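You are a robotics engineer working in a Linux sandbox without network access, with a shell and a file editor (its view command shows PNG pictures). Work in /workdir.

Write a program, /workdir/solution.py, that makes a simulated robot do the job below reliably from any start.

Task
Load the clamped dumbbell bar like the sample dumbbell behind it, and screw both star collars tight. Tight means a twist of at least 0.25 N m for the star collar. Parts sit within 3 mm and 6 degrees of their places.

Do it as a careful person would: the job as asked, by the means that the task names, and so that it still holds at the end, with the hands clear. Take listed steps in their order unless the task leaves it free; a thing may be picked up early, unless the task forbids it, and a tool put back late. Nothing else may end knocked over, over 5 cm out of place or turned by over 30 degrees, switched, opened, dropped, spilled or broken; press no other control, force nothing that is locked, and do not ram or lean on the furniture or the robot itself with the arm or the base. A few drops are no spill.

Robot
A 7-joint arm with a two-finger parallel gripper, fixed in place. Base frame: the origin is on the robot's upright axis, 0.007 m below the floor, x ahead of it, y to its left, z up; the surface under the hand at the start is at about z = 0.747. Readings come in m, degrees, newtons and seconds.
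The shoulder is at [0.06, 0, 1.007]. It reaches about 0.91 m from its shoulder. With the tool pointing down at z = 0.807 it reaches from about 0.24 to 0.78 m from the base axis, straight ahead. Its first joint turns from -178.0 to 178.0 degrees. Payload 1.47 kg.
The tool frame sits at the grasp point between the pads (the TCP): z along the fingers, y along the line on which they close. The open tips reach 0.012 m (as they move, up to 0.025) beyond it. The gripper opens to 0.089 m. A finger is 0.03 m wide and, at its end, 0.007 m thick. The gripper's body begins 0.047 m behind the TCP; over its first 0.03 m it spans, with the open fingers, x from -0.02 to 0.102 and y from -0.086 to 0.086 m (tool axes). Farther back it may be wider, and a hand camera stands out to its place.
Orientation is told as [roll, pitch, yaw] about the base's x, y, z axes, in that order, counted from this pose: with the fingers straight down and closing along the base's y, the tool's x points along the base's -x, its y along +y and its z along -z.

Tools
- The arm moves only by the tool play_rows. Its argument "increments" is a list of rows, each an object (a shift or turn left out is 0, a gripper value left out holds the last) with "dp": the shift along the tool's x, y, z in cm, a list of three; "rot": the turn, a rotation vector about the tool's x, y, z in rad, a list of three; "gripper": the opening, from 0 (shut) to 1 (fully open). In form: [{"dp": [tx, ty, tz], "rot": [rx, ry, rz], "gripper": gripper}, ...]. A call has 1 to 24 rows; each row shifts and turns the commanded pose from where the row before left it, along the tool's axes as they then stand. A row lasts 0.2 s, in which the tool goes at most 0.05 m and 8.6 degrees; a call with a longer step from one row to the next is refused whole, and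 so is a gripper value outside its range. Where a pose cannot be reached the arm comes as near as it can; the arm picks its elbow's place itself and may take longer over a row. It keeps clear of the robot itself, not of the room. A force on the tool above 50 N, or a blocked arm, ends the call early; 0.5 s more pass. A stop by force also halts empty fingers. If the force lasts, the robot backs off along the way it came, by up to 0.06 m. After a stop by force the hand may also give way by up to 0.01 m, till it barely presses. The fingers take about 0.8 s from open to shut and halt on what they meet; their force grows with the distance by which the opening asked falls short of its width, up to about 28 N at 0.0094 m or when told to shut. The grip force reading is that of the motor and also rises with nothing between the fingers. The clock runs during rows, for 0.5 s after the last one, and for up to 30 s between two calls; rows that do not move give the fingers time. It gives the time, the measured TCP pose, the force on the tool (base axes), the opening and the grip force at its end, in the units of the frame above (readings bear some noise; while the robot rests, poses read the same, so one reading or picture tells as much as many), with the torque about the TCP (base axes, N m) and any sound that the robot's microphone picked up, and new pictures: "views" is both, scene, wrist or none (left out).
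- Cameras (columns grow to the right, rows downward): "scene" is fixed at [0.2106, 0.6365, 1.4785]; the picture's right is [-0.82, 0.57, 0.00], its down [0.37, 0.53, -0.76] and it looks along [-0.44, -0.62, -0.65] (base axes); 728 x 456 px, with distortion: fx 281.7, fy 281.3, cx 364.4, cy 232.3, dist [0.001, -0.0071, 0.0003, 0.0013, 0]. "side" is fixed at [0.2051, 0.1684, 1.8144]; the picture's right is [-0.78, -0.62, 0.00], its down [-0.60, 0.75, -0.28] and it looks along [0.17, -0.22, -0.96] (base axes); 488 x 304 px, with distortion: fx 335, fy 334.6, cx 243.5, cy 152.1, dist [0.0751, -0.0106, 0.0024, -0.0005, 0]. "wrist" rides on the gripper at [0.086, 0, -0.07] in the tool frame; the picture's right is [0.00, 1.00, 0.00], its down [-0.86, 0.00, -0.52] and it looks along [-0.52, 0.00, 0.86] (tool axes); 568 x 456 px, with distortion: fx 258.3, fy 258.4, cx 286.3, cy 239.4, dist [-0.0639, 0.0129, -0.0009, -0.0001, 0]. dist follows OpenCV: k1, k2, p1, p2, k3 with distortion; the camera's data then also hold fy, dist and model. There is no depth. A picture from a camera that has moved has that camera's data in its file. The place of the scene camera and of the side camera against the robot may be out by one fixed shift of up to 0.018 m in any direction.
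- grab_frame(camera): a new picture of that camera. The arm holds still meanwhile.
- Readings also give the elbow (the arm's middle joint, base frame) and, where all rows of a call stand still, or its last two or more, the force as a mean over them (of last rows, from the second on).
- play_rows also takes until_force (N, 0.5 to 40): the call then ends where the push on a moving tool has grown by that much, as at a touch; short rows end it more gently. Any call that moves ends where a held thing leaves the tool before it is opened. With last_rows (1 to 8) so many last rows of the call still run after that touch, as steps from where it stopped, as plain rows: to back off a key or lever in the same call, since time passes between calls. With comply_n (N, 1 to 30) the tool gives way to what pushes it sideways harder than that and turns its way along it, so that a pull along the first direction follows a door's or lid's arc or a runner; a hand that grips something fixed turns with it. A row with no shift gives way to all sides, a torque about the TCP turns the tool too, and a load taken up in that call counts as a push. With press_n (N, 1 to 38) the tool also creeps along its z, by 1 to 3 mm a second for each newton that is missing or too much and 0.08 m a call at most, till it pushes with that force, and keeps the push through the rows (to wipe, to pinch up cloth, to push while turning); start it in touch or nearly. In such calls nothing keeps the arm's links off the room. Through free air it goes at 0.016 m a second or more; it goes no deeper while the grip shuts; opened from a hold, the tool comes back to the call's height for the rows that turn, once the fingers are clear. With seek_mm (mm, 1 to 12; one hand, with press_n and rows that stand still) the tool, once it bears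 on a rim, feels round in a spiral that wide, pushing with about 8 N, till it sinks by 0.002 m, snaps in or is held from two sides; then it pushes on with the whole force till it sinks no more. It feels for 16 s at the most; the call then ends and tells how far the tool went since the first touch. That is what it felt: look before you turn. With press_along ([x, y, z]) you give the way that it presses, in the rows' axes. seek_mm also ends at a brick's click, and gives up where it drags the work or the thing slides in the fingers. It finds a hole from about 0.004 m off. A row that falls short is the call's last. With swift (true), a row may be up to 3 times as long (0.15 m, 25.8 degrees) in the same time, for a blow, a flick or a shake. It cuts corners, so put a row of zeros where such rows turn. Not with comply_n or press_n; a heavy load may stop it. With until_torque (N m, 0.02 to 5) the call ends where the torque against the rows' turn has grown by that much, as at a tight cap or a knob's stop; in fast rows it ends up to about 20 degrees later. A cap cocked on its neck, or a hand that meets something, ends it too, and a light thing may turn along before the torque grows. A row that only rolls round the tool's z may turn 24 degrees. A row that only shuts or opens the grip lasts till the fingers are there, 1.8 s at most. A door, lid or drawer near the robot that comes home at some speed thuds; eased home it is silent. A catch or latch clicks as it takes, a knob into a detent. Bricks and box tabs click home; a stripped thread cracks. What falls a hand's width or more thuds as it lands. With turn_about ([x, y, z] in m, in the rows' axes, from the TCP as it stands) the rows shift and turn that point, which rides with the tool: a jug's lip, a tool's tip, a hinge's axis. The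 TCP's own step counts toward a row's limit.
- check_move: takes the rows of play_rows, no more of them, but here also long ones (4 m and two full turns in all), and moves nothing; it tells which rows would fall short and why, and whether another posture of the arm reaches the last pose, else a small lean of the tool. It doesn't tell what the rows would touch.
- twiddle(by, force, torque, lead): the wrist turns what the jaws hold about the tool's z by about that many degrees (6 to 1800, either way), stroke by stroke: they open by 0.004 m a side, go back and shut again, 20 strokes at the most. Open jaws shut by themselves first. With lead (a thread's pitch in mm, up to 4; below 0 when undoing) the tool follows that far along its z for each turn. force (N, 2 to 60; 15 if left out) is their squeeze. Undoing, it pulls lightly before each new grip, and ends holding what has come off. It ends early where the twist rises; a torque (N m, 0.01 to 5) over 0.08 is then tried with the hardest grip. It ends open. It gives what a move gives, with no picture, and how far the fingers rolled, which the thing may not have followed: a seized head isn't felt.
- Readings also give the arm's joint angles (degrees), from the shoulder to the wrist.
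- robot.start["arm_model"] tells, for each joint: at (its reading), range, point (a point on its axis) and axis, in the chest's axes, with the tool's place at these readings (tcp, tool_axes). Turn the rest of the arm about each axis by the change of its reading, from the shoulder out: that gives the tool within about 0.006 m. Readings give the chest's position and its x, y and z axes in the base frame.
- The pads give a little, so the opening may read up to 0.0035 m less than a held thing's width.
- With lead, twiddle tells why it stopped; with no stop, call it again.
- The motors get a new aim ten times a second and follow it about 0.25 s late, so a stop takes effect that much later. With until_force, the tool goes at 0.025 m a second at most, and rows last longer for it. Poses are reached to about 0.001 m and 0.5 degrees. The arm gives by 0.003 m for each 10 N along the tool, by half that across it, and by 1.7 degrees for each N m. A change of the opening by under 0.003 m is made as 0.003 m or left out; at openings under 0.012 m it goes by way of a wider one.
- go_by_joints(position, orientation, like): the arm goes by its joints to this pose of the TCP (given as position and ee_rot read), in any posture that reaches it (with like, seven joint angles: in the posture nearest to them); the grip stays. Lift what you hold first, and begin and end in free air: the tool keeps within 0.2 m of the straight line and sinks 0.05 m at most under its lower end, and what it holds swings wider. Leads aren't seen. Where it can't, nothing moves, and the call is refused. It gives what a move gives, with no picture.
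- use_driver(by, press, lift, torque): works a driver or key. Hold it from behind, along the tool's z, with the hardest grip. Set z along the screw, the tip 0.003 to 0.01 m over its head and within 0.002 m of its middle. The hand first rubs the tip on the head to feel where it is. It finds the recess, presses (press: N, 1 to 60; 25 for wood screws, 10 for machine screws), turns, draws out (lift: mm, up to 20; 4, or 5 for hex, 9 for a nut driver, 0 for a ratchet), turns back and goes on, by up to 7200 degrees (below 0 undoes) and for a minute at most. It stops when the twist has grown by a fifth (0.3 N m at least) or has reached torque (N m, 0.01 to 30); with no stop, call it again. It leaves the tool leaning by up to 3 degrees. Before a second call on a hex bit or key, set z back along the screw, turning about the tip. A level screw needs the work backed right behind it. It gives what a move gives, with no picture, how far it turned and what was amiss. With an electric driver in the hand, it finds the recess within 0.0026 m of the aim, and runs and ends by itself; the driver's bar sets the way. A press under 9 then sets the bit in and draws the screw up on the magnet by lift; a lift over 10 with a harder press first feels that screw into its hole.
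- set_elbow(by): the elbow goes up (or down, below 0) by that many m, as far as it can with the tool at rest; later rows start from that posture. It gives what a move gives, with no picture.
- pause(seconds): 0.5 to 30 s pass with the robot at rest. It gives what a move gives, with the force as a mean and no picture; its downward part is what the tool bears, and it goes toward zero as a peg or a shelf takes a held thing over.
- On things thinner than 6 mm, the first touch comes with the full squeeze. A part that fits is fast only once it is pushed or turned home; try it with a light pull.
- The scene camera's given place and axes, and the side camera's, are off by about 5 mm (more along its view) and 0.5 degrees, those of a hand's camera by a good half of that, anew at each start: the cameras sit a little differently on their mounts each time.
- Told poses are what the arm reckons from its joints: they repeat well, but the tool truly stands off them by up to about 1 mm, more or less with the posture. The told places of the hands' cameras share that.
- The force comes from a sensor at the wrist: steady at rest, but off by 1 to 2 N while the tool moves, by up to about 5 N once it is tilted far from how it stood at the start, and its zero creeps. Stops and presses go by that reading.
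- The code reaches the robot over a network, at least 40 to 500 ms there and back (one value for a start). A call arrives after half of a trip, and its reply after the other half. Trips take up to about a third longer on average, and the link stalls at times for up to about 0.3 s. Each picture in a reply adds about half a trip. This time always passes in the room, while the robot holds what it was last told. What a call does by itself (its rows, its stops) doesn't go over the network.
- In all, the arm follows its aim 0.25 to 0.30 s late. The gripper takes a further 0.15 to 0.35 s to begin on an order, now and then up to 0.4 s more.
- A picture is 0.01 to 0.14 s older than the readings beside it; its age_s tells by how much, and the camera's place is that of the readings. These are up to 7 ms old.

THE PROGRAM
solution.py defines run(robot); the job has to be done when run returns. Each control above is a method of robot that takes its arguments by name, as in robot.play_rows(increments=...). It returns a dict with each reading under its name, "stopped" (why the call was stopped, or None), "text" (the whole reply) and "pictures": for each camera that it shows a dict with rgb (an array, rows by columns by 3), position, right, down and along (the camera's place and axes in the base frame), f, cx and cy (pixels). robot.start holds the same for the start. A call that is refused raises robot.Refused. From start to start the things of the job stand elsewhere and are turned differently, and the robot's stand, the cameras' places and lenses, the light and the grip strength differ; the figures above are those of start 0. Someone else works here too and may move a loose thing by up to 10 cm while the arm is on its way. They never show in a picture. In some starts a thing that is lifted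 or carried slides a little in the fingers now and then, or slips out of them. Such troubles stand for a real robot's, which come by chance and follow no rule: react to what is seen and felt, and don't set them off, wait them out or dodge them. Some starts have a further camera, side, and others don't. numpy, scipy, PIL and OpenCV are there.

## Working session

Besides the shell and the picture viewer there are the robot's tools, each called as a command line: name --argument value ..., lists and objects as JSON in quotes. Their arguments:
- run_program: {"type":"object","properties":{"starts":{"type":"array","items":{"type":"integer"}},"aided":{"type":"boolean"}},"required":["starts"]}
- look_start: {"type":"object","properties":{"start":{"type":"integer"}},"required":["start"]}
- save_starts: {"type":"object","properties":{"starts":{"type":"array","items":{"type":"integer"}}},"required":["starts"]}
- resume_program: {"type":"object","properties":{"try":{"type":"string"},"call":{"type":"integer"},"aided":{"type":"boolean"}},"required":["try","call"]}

Start 0 reads:
time_s: 0.0
position: [0.3596, -0.2457, 1.1338]
ee_rot: [0.0, 0.1, 0.0]
wrist_force: [0.0, 0.0, 0.0]
torque: [0.0, 0.0, 0.0]
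width: 0.0888
finger_force: 0.1
joint angles: [-38.5, -16.1, -0.7, 106.1, -0.2, 90.1, 140.9]
elbow: [0.0361, 0.019, 1.3031]
chest position: [0.0, -0.0001, 1.0071]
chest axes: [[1.0, -0.0005, 0.0], [0.0005, 1.0, 0.0], [0.0, 0.0, 1.0]]
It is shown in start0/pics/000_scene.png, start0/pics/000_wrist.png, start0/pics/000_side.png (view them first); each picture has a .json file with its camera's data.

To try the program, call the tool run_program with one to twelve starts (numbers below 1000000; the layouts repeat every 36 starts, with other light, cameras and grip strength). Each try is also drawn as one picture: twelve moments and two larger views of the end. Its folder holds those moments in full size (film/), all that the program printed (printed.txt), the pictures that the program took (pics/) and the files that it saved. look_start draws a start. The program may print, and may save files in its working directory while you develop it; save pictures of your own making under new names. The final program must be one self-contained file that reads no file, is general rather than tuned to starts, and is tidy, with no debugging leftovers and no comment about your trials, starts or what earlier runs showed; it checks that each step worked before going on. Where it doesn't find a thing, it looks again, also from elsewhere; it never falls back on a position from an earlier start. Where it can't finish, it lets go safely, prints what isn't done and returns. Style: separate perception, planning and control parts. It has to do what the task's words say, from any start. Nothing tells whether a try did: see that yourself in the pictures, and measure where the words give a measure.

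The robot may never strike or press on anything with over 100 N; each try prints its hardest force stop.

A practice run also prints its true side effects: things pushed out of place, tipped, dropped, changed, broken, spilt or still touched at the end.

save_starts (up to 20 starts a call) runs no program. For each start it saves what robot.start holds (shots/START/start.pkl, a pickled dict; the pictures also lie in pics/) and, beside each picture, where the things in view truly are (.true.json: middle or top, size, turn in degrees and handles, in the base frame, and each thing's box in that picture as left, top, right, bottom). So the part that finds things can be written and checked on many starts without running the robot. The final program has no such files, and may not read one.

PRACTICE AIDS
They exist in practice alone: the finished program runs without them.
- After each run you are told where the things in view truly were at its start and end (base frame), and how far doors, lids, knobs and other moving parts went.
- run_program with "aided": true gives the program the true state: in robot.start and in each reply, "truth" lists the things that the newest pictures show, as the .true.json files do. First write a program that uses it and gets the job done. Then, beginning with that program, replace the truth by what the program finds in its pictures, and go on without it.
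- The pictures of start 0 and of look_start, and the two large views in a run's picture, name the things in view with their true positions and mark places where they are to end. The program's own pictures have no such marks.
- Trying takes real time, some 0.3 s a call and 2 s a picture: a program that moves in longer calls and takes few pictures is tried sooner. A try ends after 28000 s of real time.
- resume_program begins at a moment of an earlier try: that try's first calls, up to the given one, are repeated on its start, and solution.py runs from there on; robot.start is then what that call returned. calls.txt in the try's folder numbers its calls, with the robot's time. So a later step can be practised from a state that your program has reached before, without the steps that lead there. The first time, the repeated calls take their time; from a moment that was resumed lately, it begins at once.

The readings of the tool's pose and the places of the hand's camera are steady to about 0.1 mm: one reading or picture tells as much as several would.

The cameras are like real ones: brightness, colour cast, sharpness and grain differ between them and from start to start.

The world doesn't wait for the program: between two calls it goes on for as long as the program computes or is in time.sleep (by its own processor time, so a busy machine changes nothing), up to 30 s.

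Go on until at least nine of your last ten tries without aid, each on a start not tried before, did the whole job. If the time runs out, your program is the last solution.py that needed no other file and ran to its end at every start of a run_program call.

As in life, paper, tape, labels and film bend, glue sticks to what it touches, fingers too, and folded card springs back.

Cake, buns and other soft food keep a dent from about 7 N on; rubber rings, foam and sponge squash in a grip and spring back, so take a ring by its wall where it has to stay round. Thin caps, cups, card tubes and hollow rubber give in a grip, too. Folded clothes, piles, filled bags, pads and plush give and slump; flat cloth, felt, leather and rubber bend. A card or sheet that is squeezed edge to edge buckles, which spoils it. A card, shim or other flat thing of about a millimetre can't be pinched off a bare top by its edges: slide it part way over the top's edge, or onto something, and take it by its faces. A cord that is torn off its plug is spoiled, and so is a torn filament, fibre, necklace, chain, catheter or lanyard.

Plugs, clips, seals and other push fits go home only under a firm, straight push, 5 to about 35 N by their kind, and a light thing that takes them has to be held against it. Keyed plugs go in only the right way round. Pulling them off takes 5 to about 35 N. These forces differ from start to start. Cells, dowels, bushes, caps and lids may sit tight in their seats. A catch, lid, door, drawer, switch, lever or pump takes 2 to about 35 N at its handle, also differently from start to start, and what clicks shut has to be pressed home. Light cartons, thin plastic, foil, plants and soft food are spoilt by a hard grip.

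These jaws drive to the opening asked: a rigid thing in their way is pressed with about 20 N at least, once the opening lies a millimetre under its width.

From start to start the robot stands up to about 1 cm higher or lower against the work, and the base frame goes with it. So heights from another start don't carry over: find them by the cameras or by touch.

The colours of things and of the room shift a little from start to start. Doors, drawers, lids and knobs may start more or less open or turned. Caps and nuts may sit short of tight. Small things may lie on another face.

```bash
cd /workdir; ls -laR . | head -50; cat start0/pics/*.json; nproc; free -g; python3 -V
```

```text
.:
total 16
drwxr-xr-x  4 agent agent 4096 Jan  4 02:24 .
drwxr-xr-x 22 root  root  4096 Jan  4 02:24 ..
drwxr-xr-x  2 agent agent 4096 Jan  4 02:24 pics
drwxr-xr-x  3 agent agent 4096 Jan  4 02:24 start0

./pics:
total 8
drwxr-xr-x 2 agent agent 4096 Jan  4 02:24 .
drwxr-xr-x 4 agent agent 4096 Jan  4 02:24 ..

./start0:
total 12
drwxr-xr-x 3 agent agent 4096 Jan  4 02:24 .
drwxr-xr-x 4 agent agent 4096 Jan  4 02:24 ..
drwxr-xr-x 2 agent agent 4096 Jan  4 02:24 pics

./start0/pics:
total 1100
drwxr-xr-x 2 agent agent   4096 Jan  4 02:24 .
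drwxr-xr-x 3 agent agent   4096 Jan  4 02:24 ..
-rw-r--r-- 1 agent agent    273 Jan  1  1970 000_scene.json
-rw-r--r-- 1 agent agent 516985 Jan  1  1970 000_scene.png
-rw-r--r-- 1 agent agent    278 Jan  1  1970 000_side.json
-rw-r--r-- 1 agent agent 208250 Jan  1  1970 000_side.png
-rw-r--r-- 1 agent agent    276 Jan  1  1970 000_wrist.json
-rw-r--r-- 1 agent agent 376795 Jan  1  1970 000_wrist.png
{"position": [0.2106, 0.6365, 1.4785], "right": [-0.8197, 0.5728, 0.0], "down": [0.3706, 0.5304, -0.7625], "along": [-0.4367, -0.625, -0.647], "f": 281.7, "cx": 364.4, "cy": 232.3, "fy": 281.3, "dist": [0.001, -0.0071, 0.0003, 0.0013, 0], "model": "radial", "age_s": 0.018}{"position": [0.2051, 0.1684, 1.8144], "right": [-0.7843, -0.6203, 0.0], "down": [-0.5952, 0.7526, -0.2816], "along": [0.1747, -0.2208, -0.9595], "f": 335.0, "cx": 243.5, "cy": 152.1, "fy": 334.6, "dist": [0.0751, -0.0106, 0.0024, -0.0005, 0], "model": "radial", "age_s": 0.044}{"position": [0.2745, -0.2467, 1.2045], "right": [0.002, 1.0, 0.0003], "down": [0.8563, -0.0019, 0.5165], "along": [0.5165, -0.0007, -0.8563], "f": 258.3, "cx": 286.3, "cy": 239.4, "fy": 258.4, "dist": [-0.0639, 0.0129, -0.0009, -0.0001, 0], "model": "radial", "age_s": 0.047}2
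               total        used        free      shared  buff/cache   available
Mem:               3           0           3           0           0           3
Swap:              0           0           0
Python 3.13.15
```

View /workdir/start0/pics/000_scene.png

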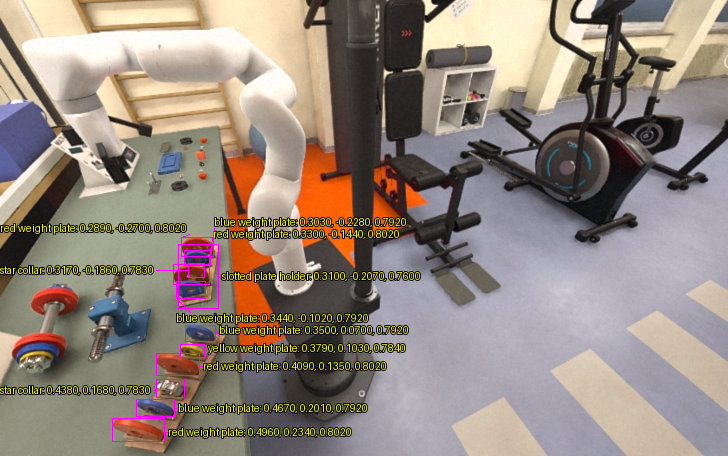

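View /workdir/start0/pics/000_wrist.png

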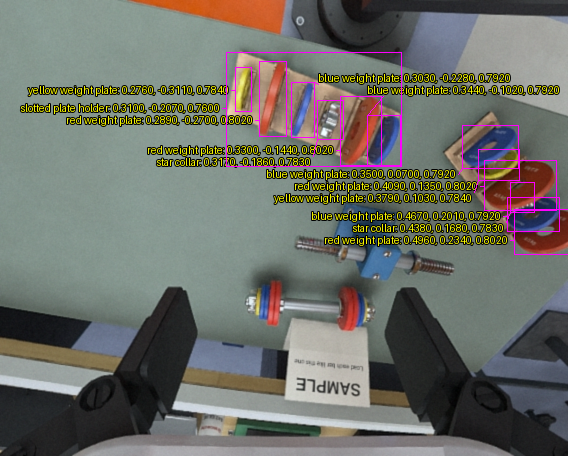

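View /workdir/start0/pics/000_side.png

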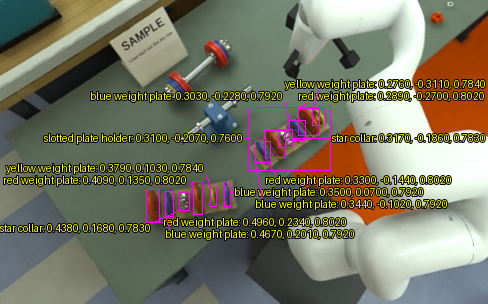

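save_starts --starts '[0,1,2,3,4,5,6,7,8,9,10,11,12,13,14,15,16,17]'

```text
shots/0: start.pkl, pics/000_scene.true.json, pics/000_wrist.true.json, pics/000_side.true.json
shots/1: start.pkl, pics/000_scene.true.json, pics/000_wrist.true.json, pics/000_side.true.json
shots/2: start.pkl, pics/000_scene.true.json, pics/000_wrist.true.json, pics/000_side.true.json
shots/3: start.pkl, pics/000_scene.true.json, pics/000_wrist.true.json, pics/000_side.true.json
shots/4: start.pkl, pics/000_scene.true.json, pics/000_wrist.true.json, pics/000_side.true.json
shots/5: start.pkl, pics/000_scene.true.json, pics/000_wrist.true.json, pics/000_side.true.json
shots/6: start.pkl, pics/000_scene.true.json, pics/000_wrist.true.json, pics/000_side.true.json
shots/7: start.pkl, pics/000_scene.true.json, pics/000_wrist.true.json, pics/000_side.true.json
shots/8: start.pkl, pics/000_scene.true.json, pics/000_wrist.true.json, pics/000_side.true.json
shots/9: start.pkl, pics/000_scene.true.json, pics/000_wrist.true.json, pics/000_side.true.json
shots/10: start.pkl, pics/000_scene.true.json, pics/000_wrist.true.json, pics/000_side.true.json
shots/11: start.pkl, pics/000_scene.true.json, pics/000_wrist.true.json, pics/000_side.true.json
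shots/12: start.pkl, pics/000_scene.true.json, pics/000_wrist.true.json, pics/000_side.true.json
shots/13: start.pkl, pics/000_scene.true.json, pics/000_wrist.true.json, pics/000_side.true.json
shots/14: start.pkl, pics/000_scene.true.json, pics/000_wrist.true.json, pics/000_side.true.json
shots/15: start.pkl, pics/000_scene.true.json, pics/000_wrist.true.json, pics/000_side.true.json
shots/16: start.pkl, pics/000_scene.true.json, pics/000_wrist.true.json, pics/000_side.true.json
shots/17: start.pkl, pics/000_scene.true.json, pics/000_wrist.true.json, pics/000_side.true.json
```

save_starts --starts '[18,19,20,21,22,23,24,25,26,27,28,29,30,31,32,33,34,35]'

```text
shots/18: start.pkl, pics/000_scene.true.json, pics/000_wrist.true.json, pics/000_side.true.json
shots/19: start.pkl, pics/000_scene.true.json, pics/000_wrist.true.json, pics/000_side.true.json
shots/20: start.pkl, pics/000_scene.true.json, pics/000_wrist.true.json, pics/000_side.true.json
shots/21: start.pkl, pics/000_scene.true.json, pics/000_wrist.true.json, pics/000_side.true.json
shots/22: start.pkl, pics/000_scene.true.json, pics/000_wrist.true.json, pics/000_side.true.json
shots/23: start.pkl, pics/000_scene.true.json, pics/000_wrist.true.json, pics/000_side.true.json
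shots/24: start.pkl, pics/000_scene.true.json, pics/000_wrist.true.json, pics/000_side.true.json
shots/25: start.pkl, pics/000_scene.true.json, pics/000_wrist.true.json, pics/000_side.true.json
shots/26: start.pkl, pics/000_scene.true.json, pics/000_wrist.true.json, pics/000_side.true.json
shots/27: start.pkl, pics/000_scene.true.json, pics/000_wrist.true.json, pics/000_side.true.json
shots/28: start.pkl, pics/000_scene.true.json, pics/000_wrist.true.json, pics/000_side.true.json
shots/29: start.pkl, pics/000_scene.true.json, pics/000_wrist.true.json, pics/000_side.true.json
shots/30: start.pkl, pics/000_scene.true.json, pics/000_wrist.true.json, pics/000_side.true.json
shots/31: start.pkl, pics/000_scene.true.json, pics/000_wrist.true.json, pics/000_side.true.json
shots/32: start.pkl, pics/000_scene.true.json, pics/000_wrist.true.json, pics/000_side.true.json
shots/33: start.pkl, pics/000_scene.true.json, pics/000_wrist.true.json, pics/000_side.true.json
shots/34: start.pkl, pics/000_scene.true.json, pics/000_wrist.true.json, pics/000_side.true.json
shots/35: start.pkl, pics/000_scene.true.json, pics/000_wrist.true.json, pics/000_side.true.json
```

```bash
cd /workdir; ls -la shots/0 shots/0/pics; cat shots/0/pics/000_wrist.true.json; echo; cat shots/0/pics/000_scene.true.json; echo; python3 -c "
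import pickle
s=pickle.load(open('shots/0/start.pkl','rb'))
for k,v in s.items():
    if k=='pictures':
        for c,p in v.items(): print(c,{a:(b if a!='rgb' else b.shape) for a,b in p.items()})
    else: print(k,repr(v))
"; pip list 2>/dev/null
```

```text
shots/0:
total 2184
drwxr-xr-x  3 agent agent    4096 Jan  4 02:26 .
drwxr-xr-x 38 agent agent    4096 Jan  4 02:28 ..
drwxr-xr-x  2 agent agent    4096 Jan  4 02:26 pics
-rw-r--r--  1 agent agent 2221354 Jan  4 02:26 start.pkl

shots/0/pics:
total 1092
drwxr-xr-x 2 agent agent   4096 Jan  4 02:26 .
drwxr-xr-x 3 agent agent   4096 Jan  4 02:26 ..
-rw-r--r-- 1 agent agent    273 Jan  1  1970 000_scene.json
-rw-r--r-- 1 agent agent 514273 Jan  1  1970 000_scene.png
-rw-r--r-- 1 agent agent   2326 Jan  1  1970 000_scene.true.json
-rw-r--r-- 1 agent agent    278 Jan  1  1970 000_side.json
-rw-r--r-- 1 agent agent 190718 Jan  1  1970 000_side.png
-rw-r--r-- 1 agent agent   2355 Jan  1  1970 000_side.true.json
-rw-r--r-- 1 agent agent    276 Jan  1  1970 000_wrist.json
-rw-r--r-- 1 agent agent 372906 Jan  1  1970 000_wrist.png
-rw-r--r-- 1 agent agent   2350 Jan  1  1970 000_wrist.true.json
{"time_s": 0.0, "things": [{"name": "red weight plate", "centre": [0.409, 0.135, 0.802], "size": [0.096, 0.096, 0.011], "yaw": -42.0, "tilt": 90, "foot_top_z": [0.749, 0.856], "box": [484, 160, 556, 210]}, {"name": "red weight plate", "centre": [0.496, 0.234, 0.802], "size": [0.096, 0.096, 0.011], "yaw": -42.0, "tilt": 90, "foot_top_z": [0.749, 0.856], "box": [514, 209, 582, 254]}, {"name": "blue weight plate", "centre": [0.35, 0.07, 0.792], "size": [0.074, 0.074, 0.009], "yaw": -42.0, "tilt": 90, "foot_top_z": [0.75, 0.833], "box": [462, 125, 518, 168]}, {"name": "blue weight plate", "centre": [0.467, 0.201, 0.792], "size": [0.074, 0.074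, 0.009], "yaw": -42.0, "tilt": 90, "foot_top_z": [0.75, 0.833], "box": [507, 197, 559, 231]}, {"name": "yellow weight plate", "centre": [0.379, 0.103, 0.784], "size": [0.058, 0.058, 0.008], "yaw": -42.0, "tilt": 90, "foot_top_z": [0.751, 0.816], "box": [478, 149, 519, 180]}, {"name": "red weight plate", "centre": [0.33, -0.144, 0.802], "size": [0.096, 0.096, 0.011], "yaw": -18.0, "tilt": 90, "foot_top_z": [0.749, 0.856], "box": [340, 96, 381, 165]}, {"name": "red weight plate", "centre": [0.289, -0.27, 0.802], "size": [0.096, 0.096, 0.011], "yaw": -18.0, "tilt": 90, "foot_top_z": [0.749, 0.856], "box": [259, 61, 286, 136]}, {"name": "blue weight plate", "centre": [0.344, -0.102, 0.792], "size": [0.074, 0.074, 0.009], "yaw": -18.0, "tilt": 90, "foot_top_z": [0.75, 0.833], "box": [367, 115, 400, 165]}, {"name": "blue weight plate", "centre": [0.303, -0.228, 0.792], "size": [0.074, 0.074, 0.009], "yaw": -18.0, "tilt": 90, "foot_top_z": [0.75, 0.833], "box": [291, 82, 314, 137]}, {"name": "yellow weight plate", "centre": [0.276, -0.311, 0.784], "size": [0.058, 0.058, 0.008], "yaw": -18.0, "tilt": 90, "foot_top_z": [0.751, 0.816], "box": [235, 67, 251, 111]}, {"name": "star collar", "centre": [0.438, 0.168, 0.783], "size": [0.056, 0.05, 0.018], "yaw": -131.0, "tilt": 90, "foot_top_z": [0.755, 0.811], "box": [510, 182, 534, 212]}, {"name": "star collar", "centre": [0.317, -0.186, 0.783], "size": [0.056, 0.05, 0.018], "yaw": -107.0, "tilt": 90, "foot_top_z": [0.755, 0.811], "box": [317, 100, 343, 139]}, {"name": "slotted plate holder", "centre": [0.31, -0.207, 0.76], "size": [0.264, 0.091, 0.025], "yaw": -108.0, "tilt": 0, "foot_top_z": [0.747, 0.772], "box": [226, 52, 401, 166]}]}
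{"time_s": 0.0, "things": [{"name": "red weight plate", "centre": [0.409, 0.135, 0.802], "size": [0.096, 0.096, 0.011], "yaw": -42.0, "tilt": 90, "foot_top_z": [0.749, 0.856], "box": [156, 353, 199, 375]}, {"name": "red weight plate", "centre": [0.496, 0.234, 0.802], "size": [0.096, 0.096, 0.011], "yaw": -42.0, "tilt": 90, "foot_top_z": [0.749, 0.856], "box": [112, 418, 164, 441]}, {"name": "blue weight plate", "centre": [0.35, 0.07, 0.792], "size": [0.074, 0.074, 0.009], "yaw": -42.0, "tilt": 90, "foot_top_z": [0.75, 0.833], "box": [185, 325, 215, 341]}, {"name": "blue weight plate", "centre": [0.467, 0.201, 0.792], "size": [0.074, 0.074, 0.009], "yaw": -42.0, "tilt": 90, "foot_top_z": [0.75, 0.833], "box": [136, 399, 174, 416]}, {"name": "yellow weight plate", "centre": [0.379, 0.103, 0.784], "size": [0.058, 0.058, 0.008], "yaw": -42.0, "tilt": 90, "foot_top_z": [0.751, 0.816], "box": [180, 344, 204, 357]}, {"name": "red weight plate", "centre": [0.33, -0.144, 0.802], "size": [0.096, 0.096, 0.011], "yaw": -18.0, "tilt": 90, "foot_top_z": [0.749, 0.856], "box": [173, 264, 209, 284]}, {"name": "red weight plate", "centre": [0.289, -0.27, 0.802], "size": [0.096, 0.096, 0.011], "yaw": -18.0, "tilt": 90, "foot_top_z": [0.749, 0.856], "box": [181, 237, 213, 256]}, {"name": "blue weight plate", "centre": [0.344, -0.102, 0.792], "size": [0.074, 0.074, 0.009], "yaw": -18.0, "tilt": 90, "foot_top_z": [0.75, 0.833], "box": [176, 281, 205, 298]}, {"name": "blue weight plate", "centre": [0.303, -0.228, 0.792], "size": [0.074, 0.074, 0.009], "yaw": -18.0, "tilt": 90, "foot_top_z": [0.75, 0.833], "box": [184, 250, 210, 265]}, {"name": "yellow weight plate", "centre": [0.276, -0.311, 0.784], "size": [0.058, 0.058, 0.008], "yaw": -18.0, "tilt": 90, "foot_top_z": [0.751, 0.816]}, {"name":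 "star collar", "centre": [0.438, 0.168, 0.783], "size": [0.056, 0.05, 0.018], "yaw": -131.0, "tilt": 90, "foot_top_z": [0.755, 0.811], "box": [156, 379, 184, 397]}, {"name": "star collar", "centre": [0.317, -0.186, 0.783], "size": [0.056, 0.05, 0.018], "yaw": -107.0, "tilt": 90, "foot_top_z": [0.755, 0.811], "box": [188, 263, 204, 277]}, {"name": "slotted plate holder", "centre": [0.31, -0.207, 0.76], "size": [0.264, 0.091, 0.025], "yaw": -108.0, "tilt": 0, "foot_top_z": [0.747, 0.772], "box": [178, 244, 218, 308]}]}
stopped None
text 'time_s: 0.0\nposition: [0.3596, -0.2457, 1.1338]\nee_rot: [0.0, 0.1, 0.0]\nwrist_force: [0.0, 0.0, 0.0]\ntorque: [0.0, 0.0, 0.0]\nwidth: 0.0888\nfinger_force: 0.1\njoint angles: [-38.5, -16.1, -0.7, 106.1, -0.2, 90.1, 140.9]\nelbow: [0.0361, 0.019, 1.3031]\nchest position: [0.0, -0.0001, 1.0071]\nchest axes: [[1.0, -0.0005, 0.0], [0.0005, 1.0, 0.0], [0.0, 0.0, 1.0]]'
time_s 0.0
position [0.3596, -0.2457, 1.1338]
ee_rot [0.0, 0.1, 0.0]
wrist_force [0.0, 0.0, 0.0]
torque [0.0, 0.0, 0.0]
width 0.0888
finger_force 0.1
joint angles [-38.5, -16.1, -0.7, 106.1, -0.2, 90.1, 140.9]
elbow [0.0361, 0.019, 1.3031]
chest position [0.0, -0.0001, 1.0071]
chest axes [[1.0, -0.0005, 0.0], [0.0005, 1.0, 0.0], [0.0, 0.0, 1.0]]
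scene {'position': array([0.2106, 0.6365, 1.4785]), 'right': array([-0.8197,  0.5728,  0.    ]), 'down': array([ 0.3706,  0.5304, -0.7625]), 'along': array([-0.4367, -0.625 , -0.647 ]), 'f': 281.7, 'cx': 364.4, 'cy': 232.3, 'fy': 281.3, 'dist': array([ 0.001 , -0.0071,  0.0003,  0.0013,  0.    ]), 'model': 'radial', 'age_s': 0.018, 'rgb': (456, 728, 3)}
wrist {'position': array([ 0.2745, -0.2467,  1.2045]), 'right': array([2.e-03, 1.e+00, 3.e-04]), 'down': array([ 0.8563, -0.0019,  0.5165]), 'along': array([ 5.165e-01, -7.000e-04, -8.563e-01]), 'f': 258.3, 'cx': 286.3, 'cy': 239.4, 'fy': 258.4, 'dist': array([-0.0639,  0.0129, -0.0009, -0.0001,  0.    ]), 'model': 'radial', 'age_s': 0.047, 'rgb': (456, 568, 3)}
side {'position': array([0.2051, 0.1684, 1.8144]), 'right': array([-0.7843, -0.6203,  0.    ]), 'down': array([-0.5952,  0.7526, -0.2816]), 'along': array([ 0.1747, -0.2208, -0.9595]), 'f': 335.0, 'cx': 243.5, 'cy': 152.1, 'fy': 334.6, 'dist': array([ 0.0751, -0.0106,  0.0024, -0.0005,  0.    ]), 'model': 'radial', 'age_s': 0.044, 'rgb': (304, 488, 3)}
arm_model {'at': [-38.45, -16.08, -0.69, 106.07, -0.21, 90.06, 140.89], 'range': [[-175.0, 175.0], [-116.0, 118.0], [-175.0, 175.0], [-3.0, 181.0], [-175.0, 175.0], [-95.0, 178.0], [-175.0, 175.0]], 'point': [[0.06, 0.0, 0.0], [0.06, 0.0, 0.0], [-0.0036, 0.0505, 0.2815], [0.0355, 0.0186, 0.2961], [0.3011, -0.1977, 0.3736], [0.3011, -0.1977, 0.3736], [0.36, -0.2456, 0.2766]], 'axis': [[0.0, 0.0, 1.0], [0.6218, 0.7831, 0.0], [-0.2169, 0.1723, 0.9609], [0.6309, 0.7758, 0.0034], [0.7758, -0.6309, 0.0001], [0.6309, 0.7758, -0.0002], [-0.0009, 0.0004, -1.0]], 'slides': [False, False, False, False, False, False, False], 'tcp': [0.3598, -0.2455, 0.1268], 'tool_axes': [[-1.0, 0.0002, 0.0009], [0.0002, 1.0, 0.0004], [-0.0009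, 0.0004, -1.0]]}
```

```bash
cd /workdir; mkdir -p tmp; cat > tmp/mont.py <<'E'
import pickle, numpy as np, cv2, json
for g in range(3):
    ims=[]
    for i in range(g*12,g*12+12):
        s=pickle.load(open(f'shots/{i}/start.pkl','rb'))
        im=s['pictures']['wrist']['rgb'][:,:,::-1].copy()
        print(i,im.shape,s['position'],s['ee_rot'],s['chest position'],s['pictures']['wrist']['f'],s['pictures']['scene']['position'],s['pictures']['side']['position'] if 'side' in s['pictures'] else None)
        im=cv2.resize(im,(568,456))
        cv2.putText(im,str(i),(5,25),0,0.9,(0,255,255),2)
        ims.append(im)
    cv2.imwrite(f'tmp/m{g}.png',np.vstack([np.hstack(ims[r*3:r*3+3]) for r in range(4)]))
E
python3 tmp/mont.py
```

```text
0 (456, 568, 3) [0.3596, -0.2457, 1.1338] [0.0, 0.1, 0.0] [0.0, -0.0001, 1.0071] 258.3 [0.2106 0.6365 1.4785] [0.2051 0.1684 1.8144]
1 (456, 568, 3) [0.4702, 0.2512, 1.0729] [0.0, 0.0, 0.0] [-0.0002, 0.0001, 1.0068] 258.3 [ 0.0474 -0.486   1.4737] [ 0.7373 -0.1665  1.7403]
2 (456, 568, 3) [0.3852, 0.0697, 1.1437] [0.0, 0.0, 0.1] [0.0001, -0.0, 1.007] 258.3 [0.3961 0.4892 1.472 ] [0.2756 0.124  1.7831]
3 (456, 568, 3) [-0.0209, 0.4022, 1.0971] [-0.1, 0.1, -0.1] [0.0, -0.0001, 1.007] 258.3 [0.2216 0.6458 1.4731] [0.2224 0.252  1.7481]
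4 (456, 568, 3) [-0.0945, 0.4711, 1.0798] [0.0, 0.0, 0.0] [-0.0001, -0.0001, 1.0072] 258.3 [0.051  0.6436 1.461 ] [0.2425 0.216  1.728 ]
5 (456, 568, 3) [0.3912, 0.0247, 1.0625] [0.1, 0.0, 0.0] [0.0001, 0.0001, 1.007] 258.3 [0.4057 0.6389 1.4694] [0.3754 0.0748 1.806 ]
6 (456, 568, 3) [0.0703, 0.4315, 1.1361] [0.0, 0.0, 0.0] [0.0, -0.0001, 1.007] 258.3 [0.3949 0.6429 1.457 ] [-0.0076  0.438   2.0874]
7 (456, 568, 3) [0.3825, 0.0827, 1.0634] [0.0, 0.0, 0.1] [-0.0001, 0.0001, 1.0071] 258.3 [0.3912 0.495  1.472 ] [0.3265 0.1682 1.8319]
8 (456, 568, 3) [0.3913, -0.0174, 1.0796] [0.0, 0.0, -0.1] [0.0002, 0.0, 1.0071] 258.3 [0.3997 0.4897 1.4592] [0.4748 0.382  1.8269]
9 (456, 568, 3) [0.4013, 0.3158, 1.1261] [0.0, 0.0, 0.0] [-0.0, -0.0002, 1.007] 258.3 [0.0555 0.4929 1.4643] [0.4069 0.4954 2.167 ]
10 (456, 568, 3) [0.3752, 0.2712, 1.0877] [0.0, 0.0, 0.0] [0.0001, 0.0, 1.007] 258.3 [0.3996 0.4908 1.4673] [0.55   0.4831 1.8716]
11 (456, 568, 3) [0.1657, 0.4277, 1.0428] [0.0, 0.0, -0.1] [-0.0, -0.0001, 1.007] 258.3 [0.3891 0.6457 1.4695] [0.3466 0.0274 1.7876]
12 (456, 568, 3) [0.3926, 0.2761, 1.0684] [0.0, 0.0, 0.0] [-0.0, 0.0, 1.007] 258.3 [0.0547 0.64   1.4726] [0.5299 0.3682 1.8195]
13 (456, 568, 3) [0.3745, 0.1135, 1.0986] [0.0, 0.0, -0.1] [-0.0, 0.0001, 1.007] 258.3 [0.3985 0.4903 1.4747] [0.6825 0.3848 1.8022]
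14 (456, 568, 3) [0.3504, 0.3373, 1.1104] [0.0, 0.0, 0.0] [0.0, 0.0002, 1.0071] 258.3 [0.0643 0.5023 1.306 ] [0.6552 0.2497 1.7822]
15 (456, 568, 3) [0.4762, -0.2004, 1.1105] [-0.2, 0.0, -0.1] [0.0002, 0.0001, 1.0069] 258.3 [0.233  0.641  1.4699] [ 0.0843 -0.2466  2.1143]
16 (456, 568, 3) [0.2299, 0.3401, 1.0793] [-0.1, 0.0, 0.0] [0.0001, -0.0001, 1.0069] 258.3 [0.2161 0.5    1.4628] [0.3168 0.0243 1.8006]
17 (456, 568, 3) [0.3966, 0.0336, 1.1082] [0.0, 0.0, 0.0] [0.0001, 0.0001, 1.0069] 258.3 [0.218  0.4903 1.4619] [0.0994 0.2533 1.7699]
18 (456, 568, 3) [0.2365, 0.2756, 1.0633] [0.1, 0.1, -0.2] [-0.0001, 0.0001, 1.0071] 258.3 [0.2208 0.4944 1.4656] [0.49   0.3578 1.7843]
19 (456, 568, 3) [0.0904, 0.4633, 1.1193] [0.0, 0.0, 0.0] [-0.0001, 0.0, 1.0071] 258.3 [0.3917 0.494  1.4666] [0.4038 0.4028 1.8086]
20 (456, 568, 3) [0.1145, 0.4428, 1.1417] [0.1, 0.0, 0.0] [0.0001, 0.0, 1.007] 258.3 [0.2135 0.4978 1.4679] [0.5901 0.1732 1.7519]
21 (456, 568, 3) [0.3985, 0.2349, 1.0949] [0.0, 0.0, 0.0] [0.0, -0.0001, 1.007] 258.3 [0.2207 0.4913 1.4671] [0.4714 0.5205 1.8265]
22 (456, 568, 3) [0.4142, 0.3371, 1.0376] [0.0, -0.1, 0.1] [0.0, 0.0002, 1.0069] 258.3 [0.2247 0.5029 1.4558] [-0.0769  0.2608  2.0889]
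23 (456, 568, 3) [0.39, 0.3646, 1.0591] [0.0, 0.0, 0.0] [-0.0002, 0.0, 1.007] 258.3 [ 0.3938 -0.6357  1.4706] [0.6047 0.5882 2.1123]
24 (456, 568, 3) [0.0423, 0.4802, 1.126] [0.0, 0.0, -0.1] [-0.0001, -0.0, 1.0071] 258.3 [0.3909 0.4958 1.4644] [0.1885 0.2036 1.7543]
25 (456, 568, 3) [0.3418, 0.2955, 1.1142] [0.0, -0.1, -0.1] [0.0001, 0.0001, 1.007] 258.3 [0.2147 0.4939 1.4724] [0.3348 0.6443 1.7988]
26 (456, 568, 3) [0.3067, 0.3943, 1.0744] [0.0, 0.0, 0.0] [0.0, 0.0001, 1.007] 258.3 [0.3961 0.4956 1.4728] [0.7303 0.3652 1.7925]
27 (456, 568, 3) [0.3136, -0.0656, 1.1505] [0.0, 0.0, 0.0] [-0.0001, -0.0, 1.0071] 258.3 [0.2276 0.4898 1.4773] [0.4952 0.1656 1.8345]
28 (456, 568, 3) [0.1207, 0.4183, 1.1131] [0.1, 0.0, 0.0] [0.0001, 0.0002, 1.0069] 258.3 [0.3963 0.4967 1.4626] [0.3651 0.7207 1.7722]
29 (456, 568, 3) [0.2351, 0.3918, 1.0922] [0.0, 0.0, 0.0] [-0.0001, 0.0001, 1.0071] 258.3 [0.4033 0.6408 1.474 ] [0.6076 0.0828 1.8588]
30 (456, 568, 3) [0.4058, 0.2094, 1.0428] [0.1, -0.1, 0.0] [-0.0001, -0.0, 1.007] 258.3 [0.0633 0.5006 1.3083] [0.4841 0.2596 1.8395]
31 (456, 568, 3) [0.3802, 0.1677, 1.1509] [0.0, -0.1, 0.1] [0.0002, 0.0002, 1.0071] 258.3 [0.2182 0.4912 1.4686] [0.4157 0.2762 1.7649]
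32 (456, 568, 3) [0.2353, 0.4188, 1.0803] [-0.1, 0.0, 0.1] [-0.0001, 0.0001, 1.0071] 258.3 [0.223  0.6472 1.4666] [0.3825 0.5215 1.8466]
33 (456, 568, 3) [0.0477, 0.4375, 1.0584] [0.1, 0.0, -0.1] [0.0001, 0.0, 1.0071] 258.3 [0.2143 0.6443 1.4704] [0.397  0.4813 1.8537]
34 (456, 568, 3) [0.3253, 0.1582, 1.0755] [0.1, 0.0, 0.0] [0.0002, -0.0002, 1.0069] 258.3 [0.2192 0.4943 1.4621] [0.3631 0.1005 1.755 ]
35 (456, 568, 3) [0.2643, 0.4222, 1.0787] [0.0, 0.0, 0.0] [-0.0, 0.0001, 1.007] 258.3 [0.3921 0.6374 1.3056] [0.665  0.6918 2.1005]
```

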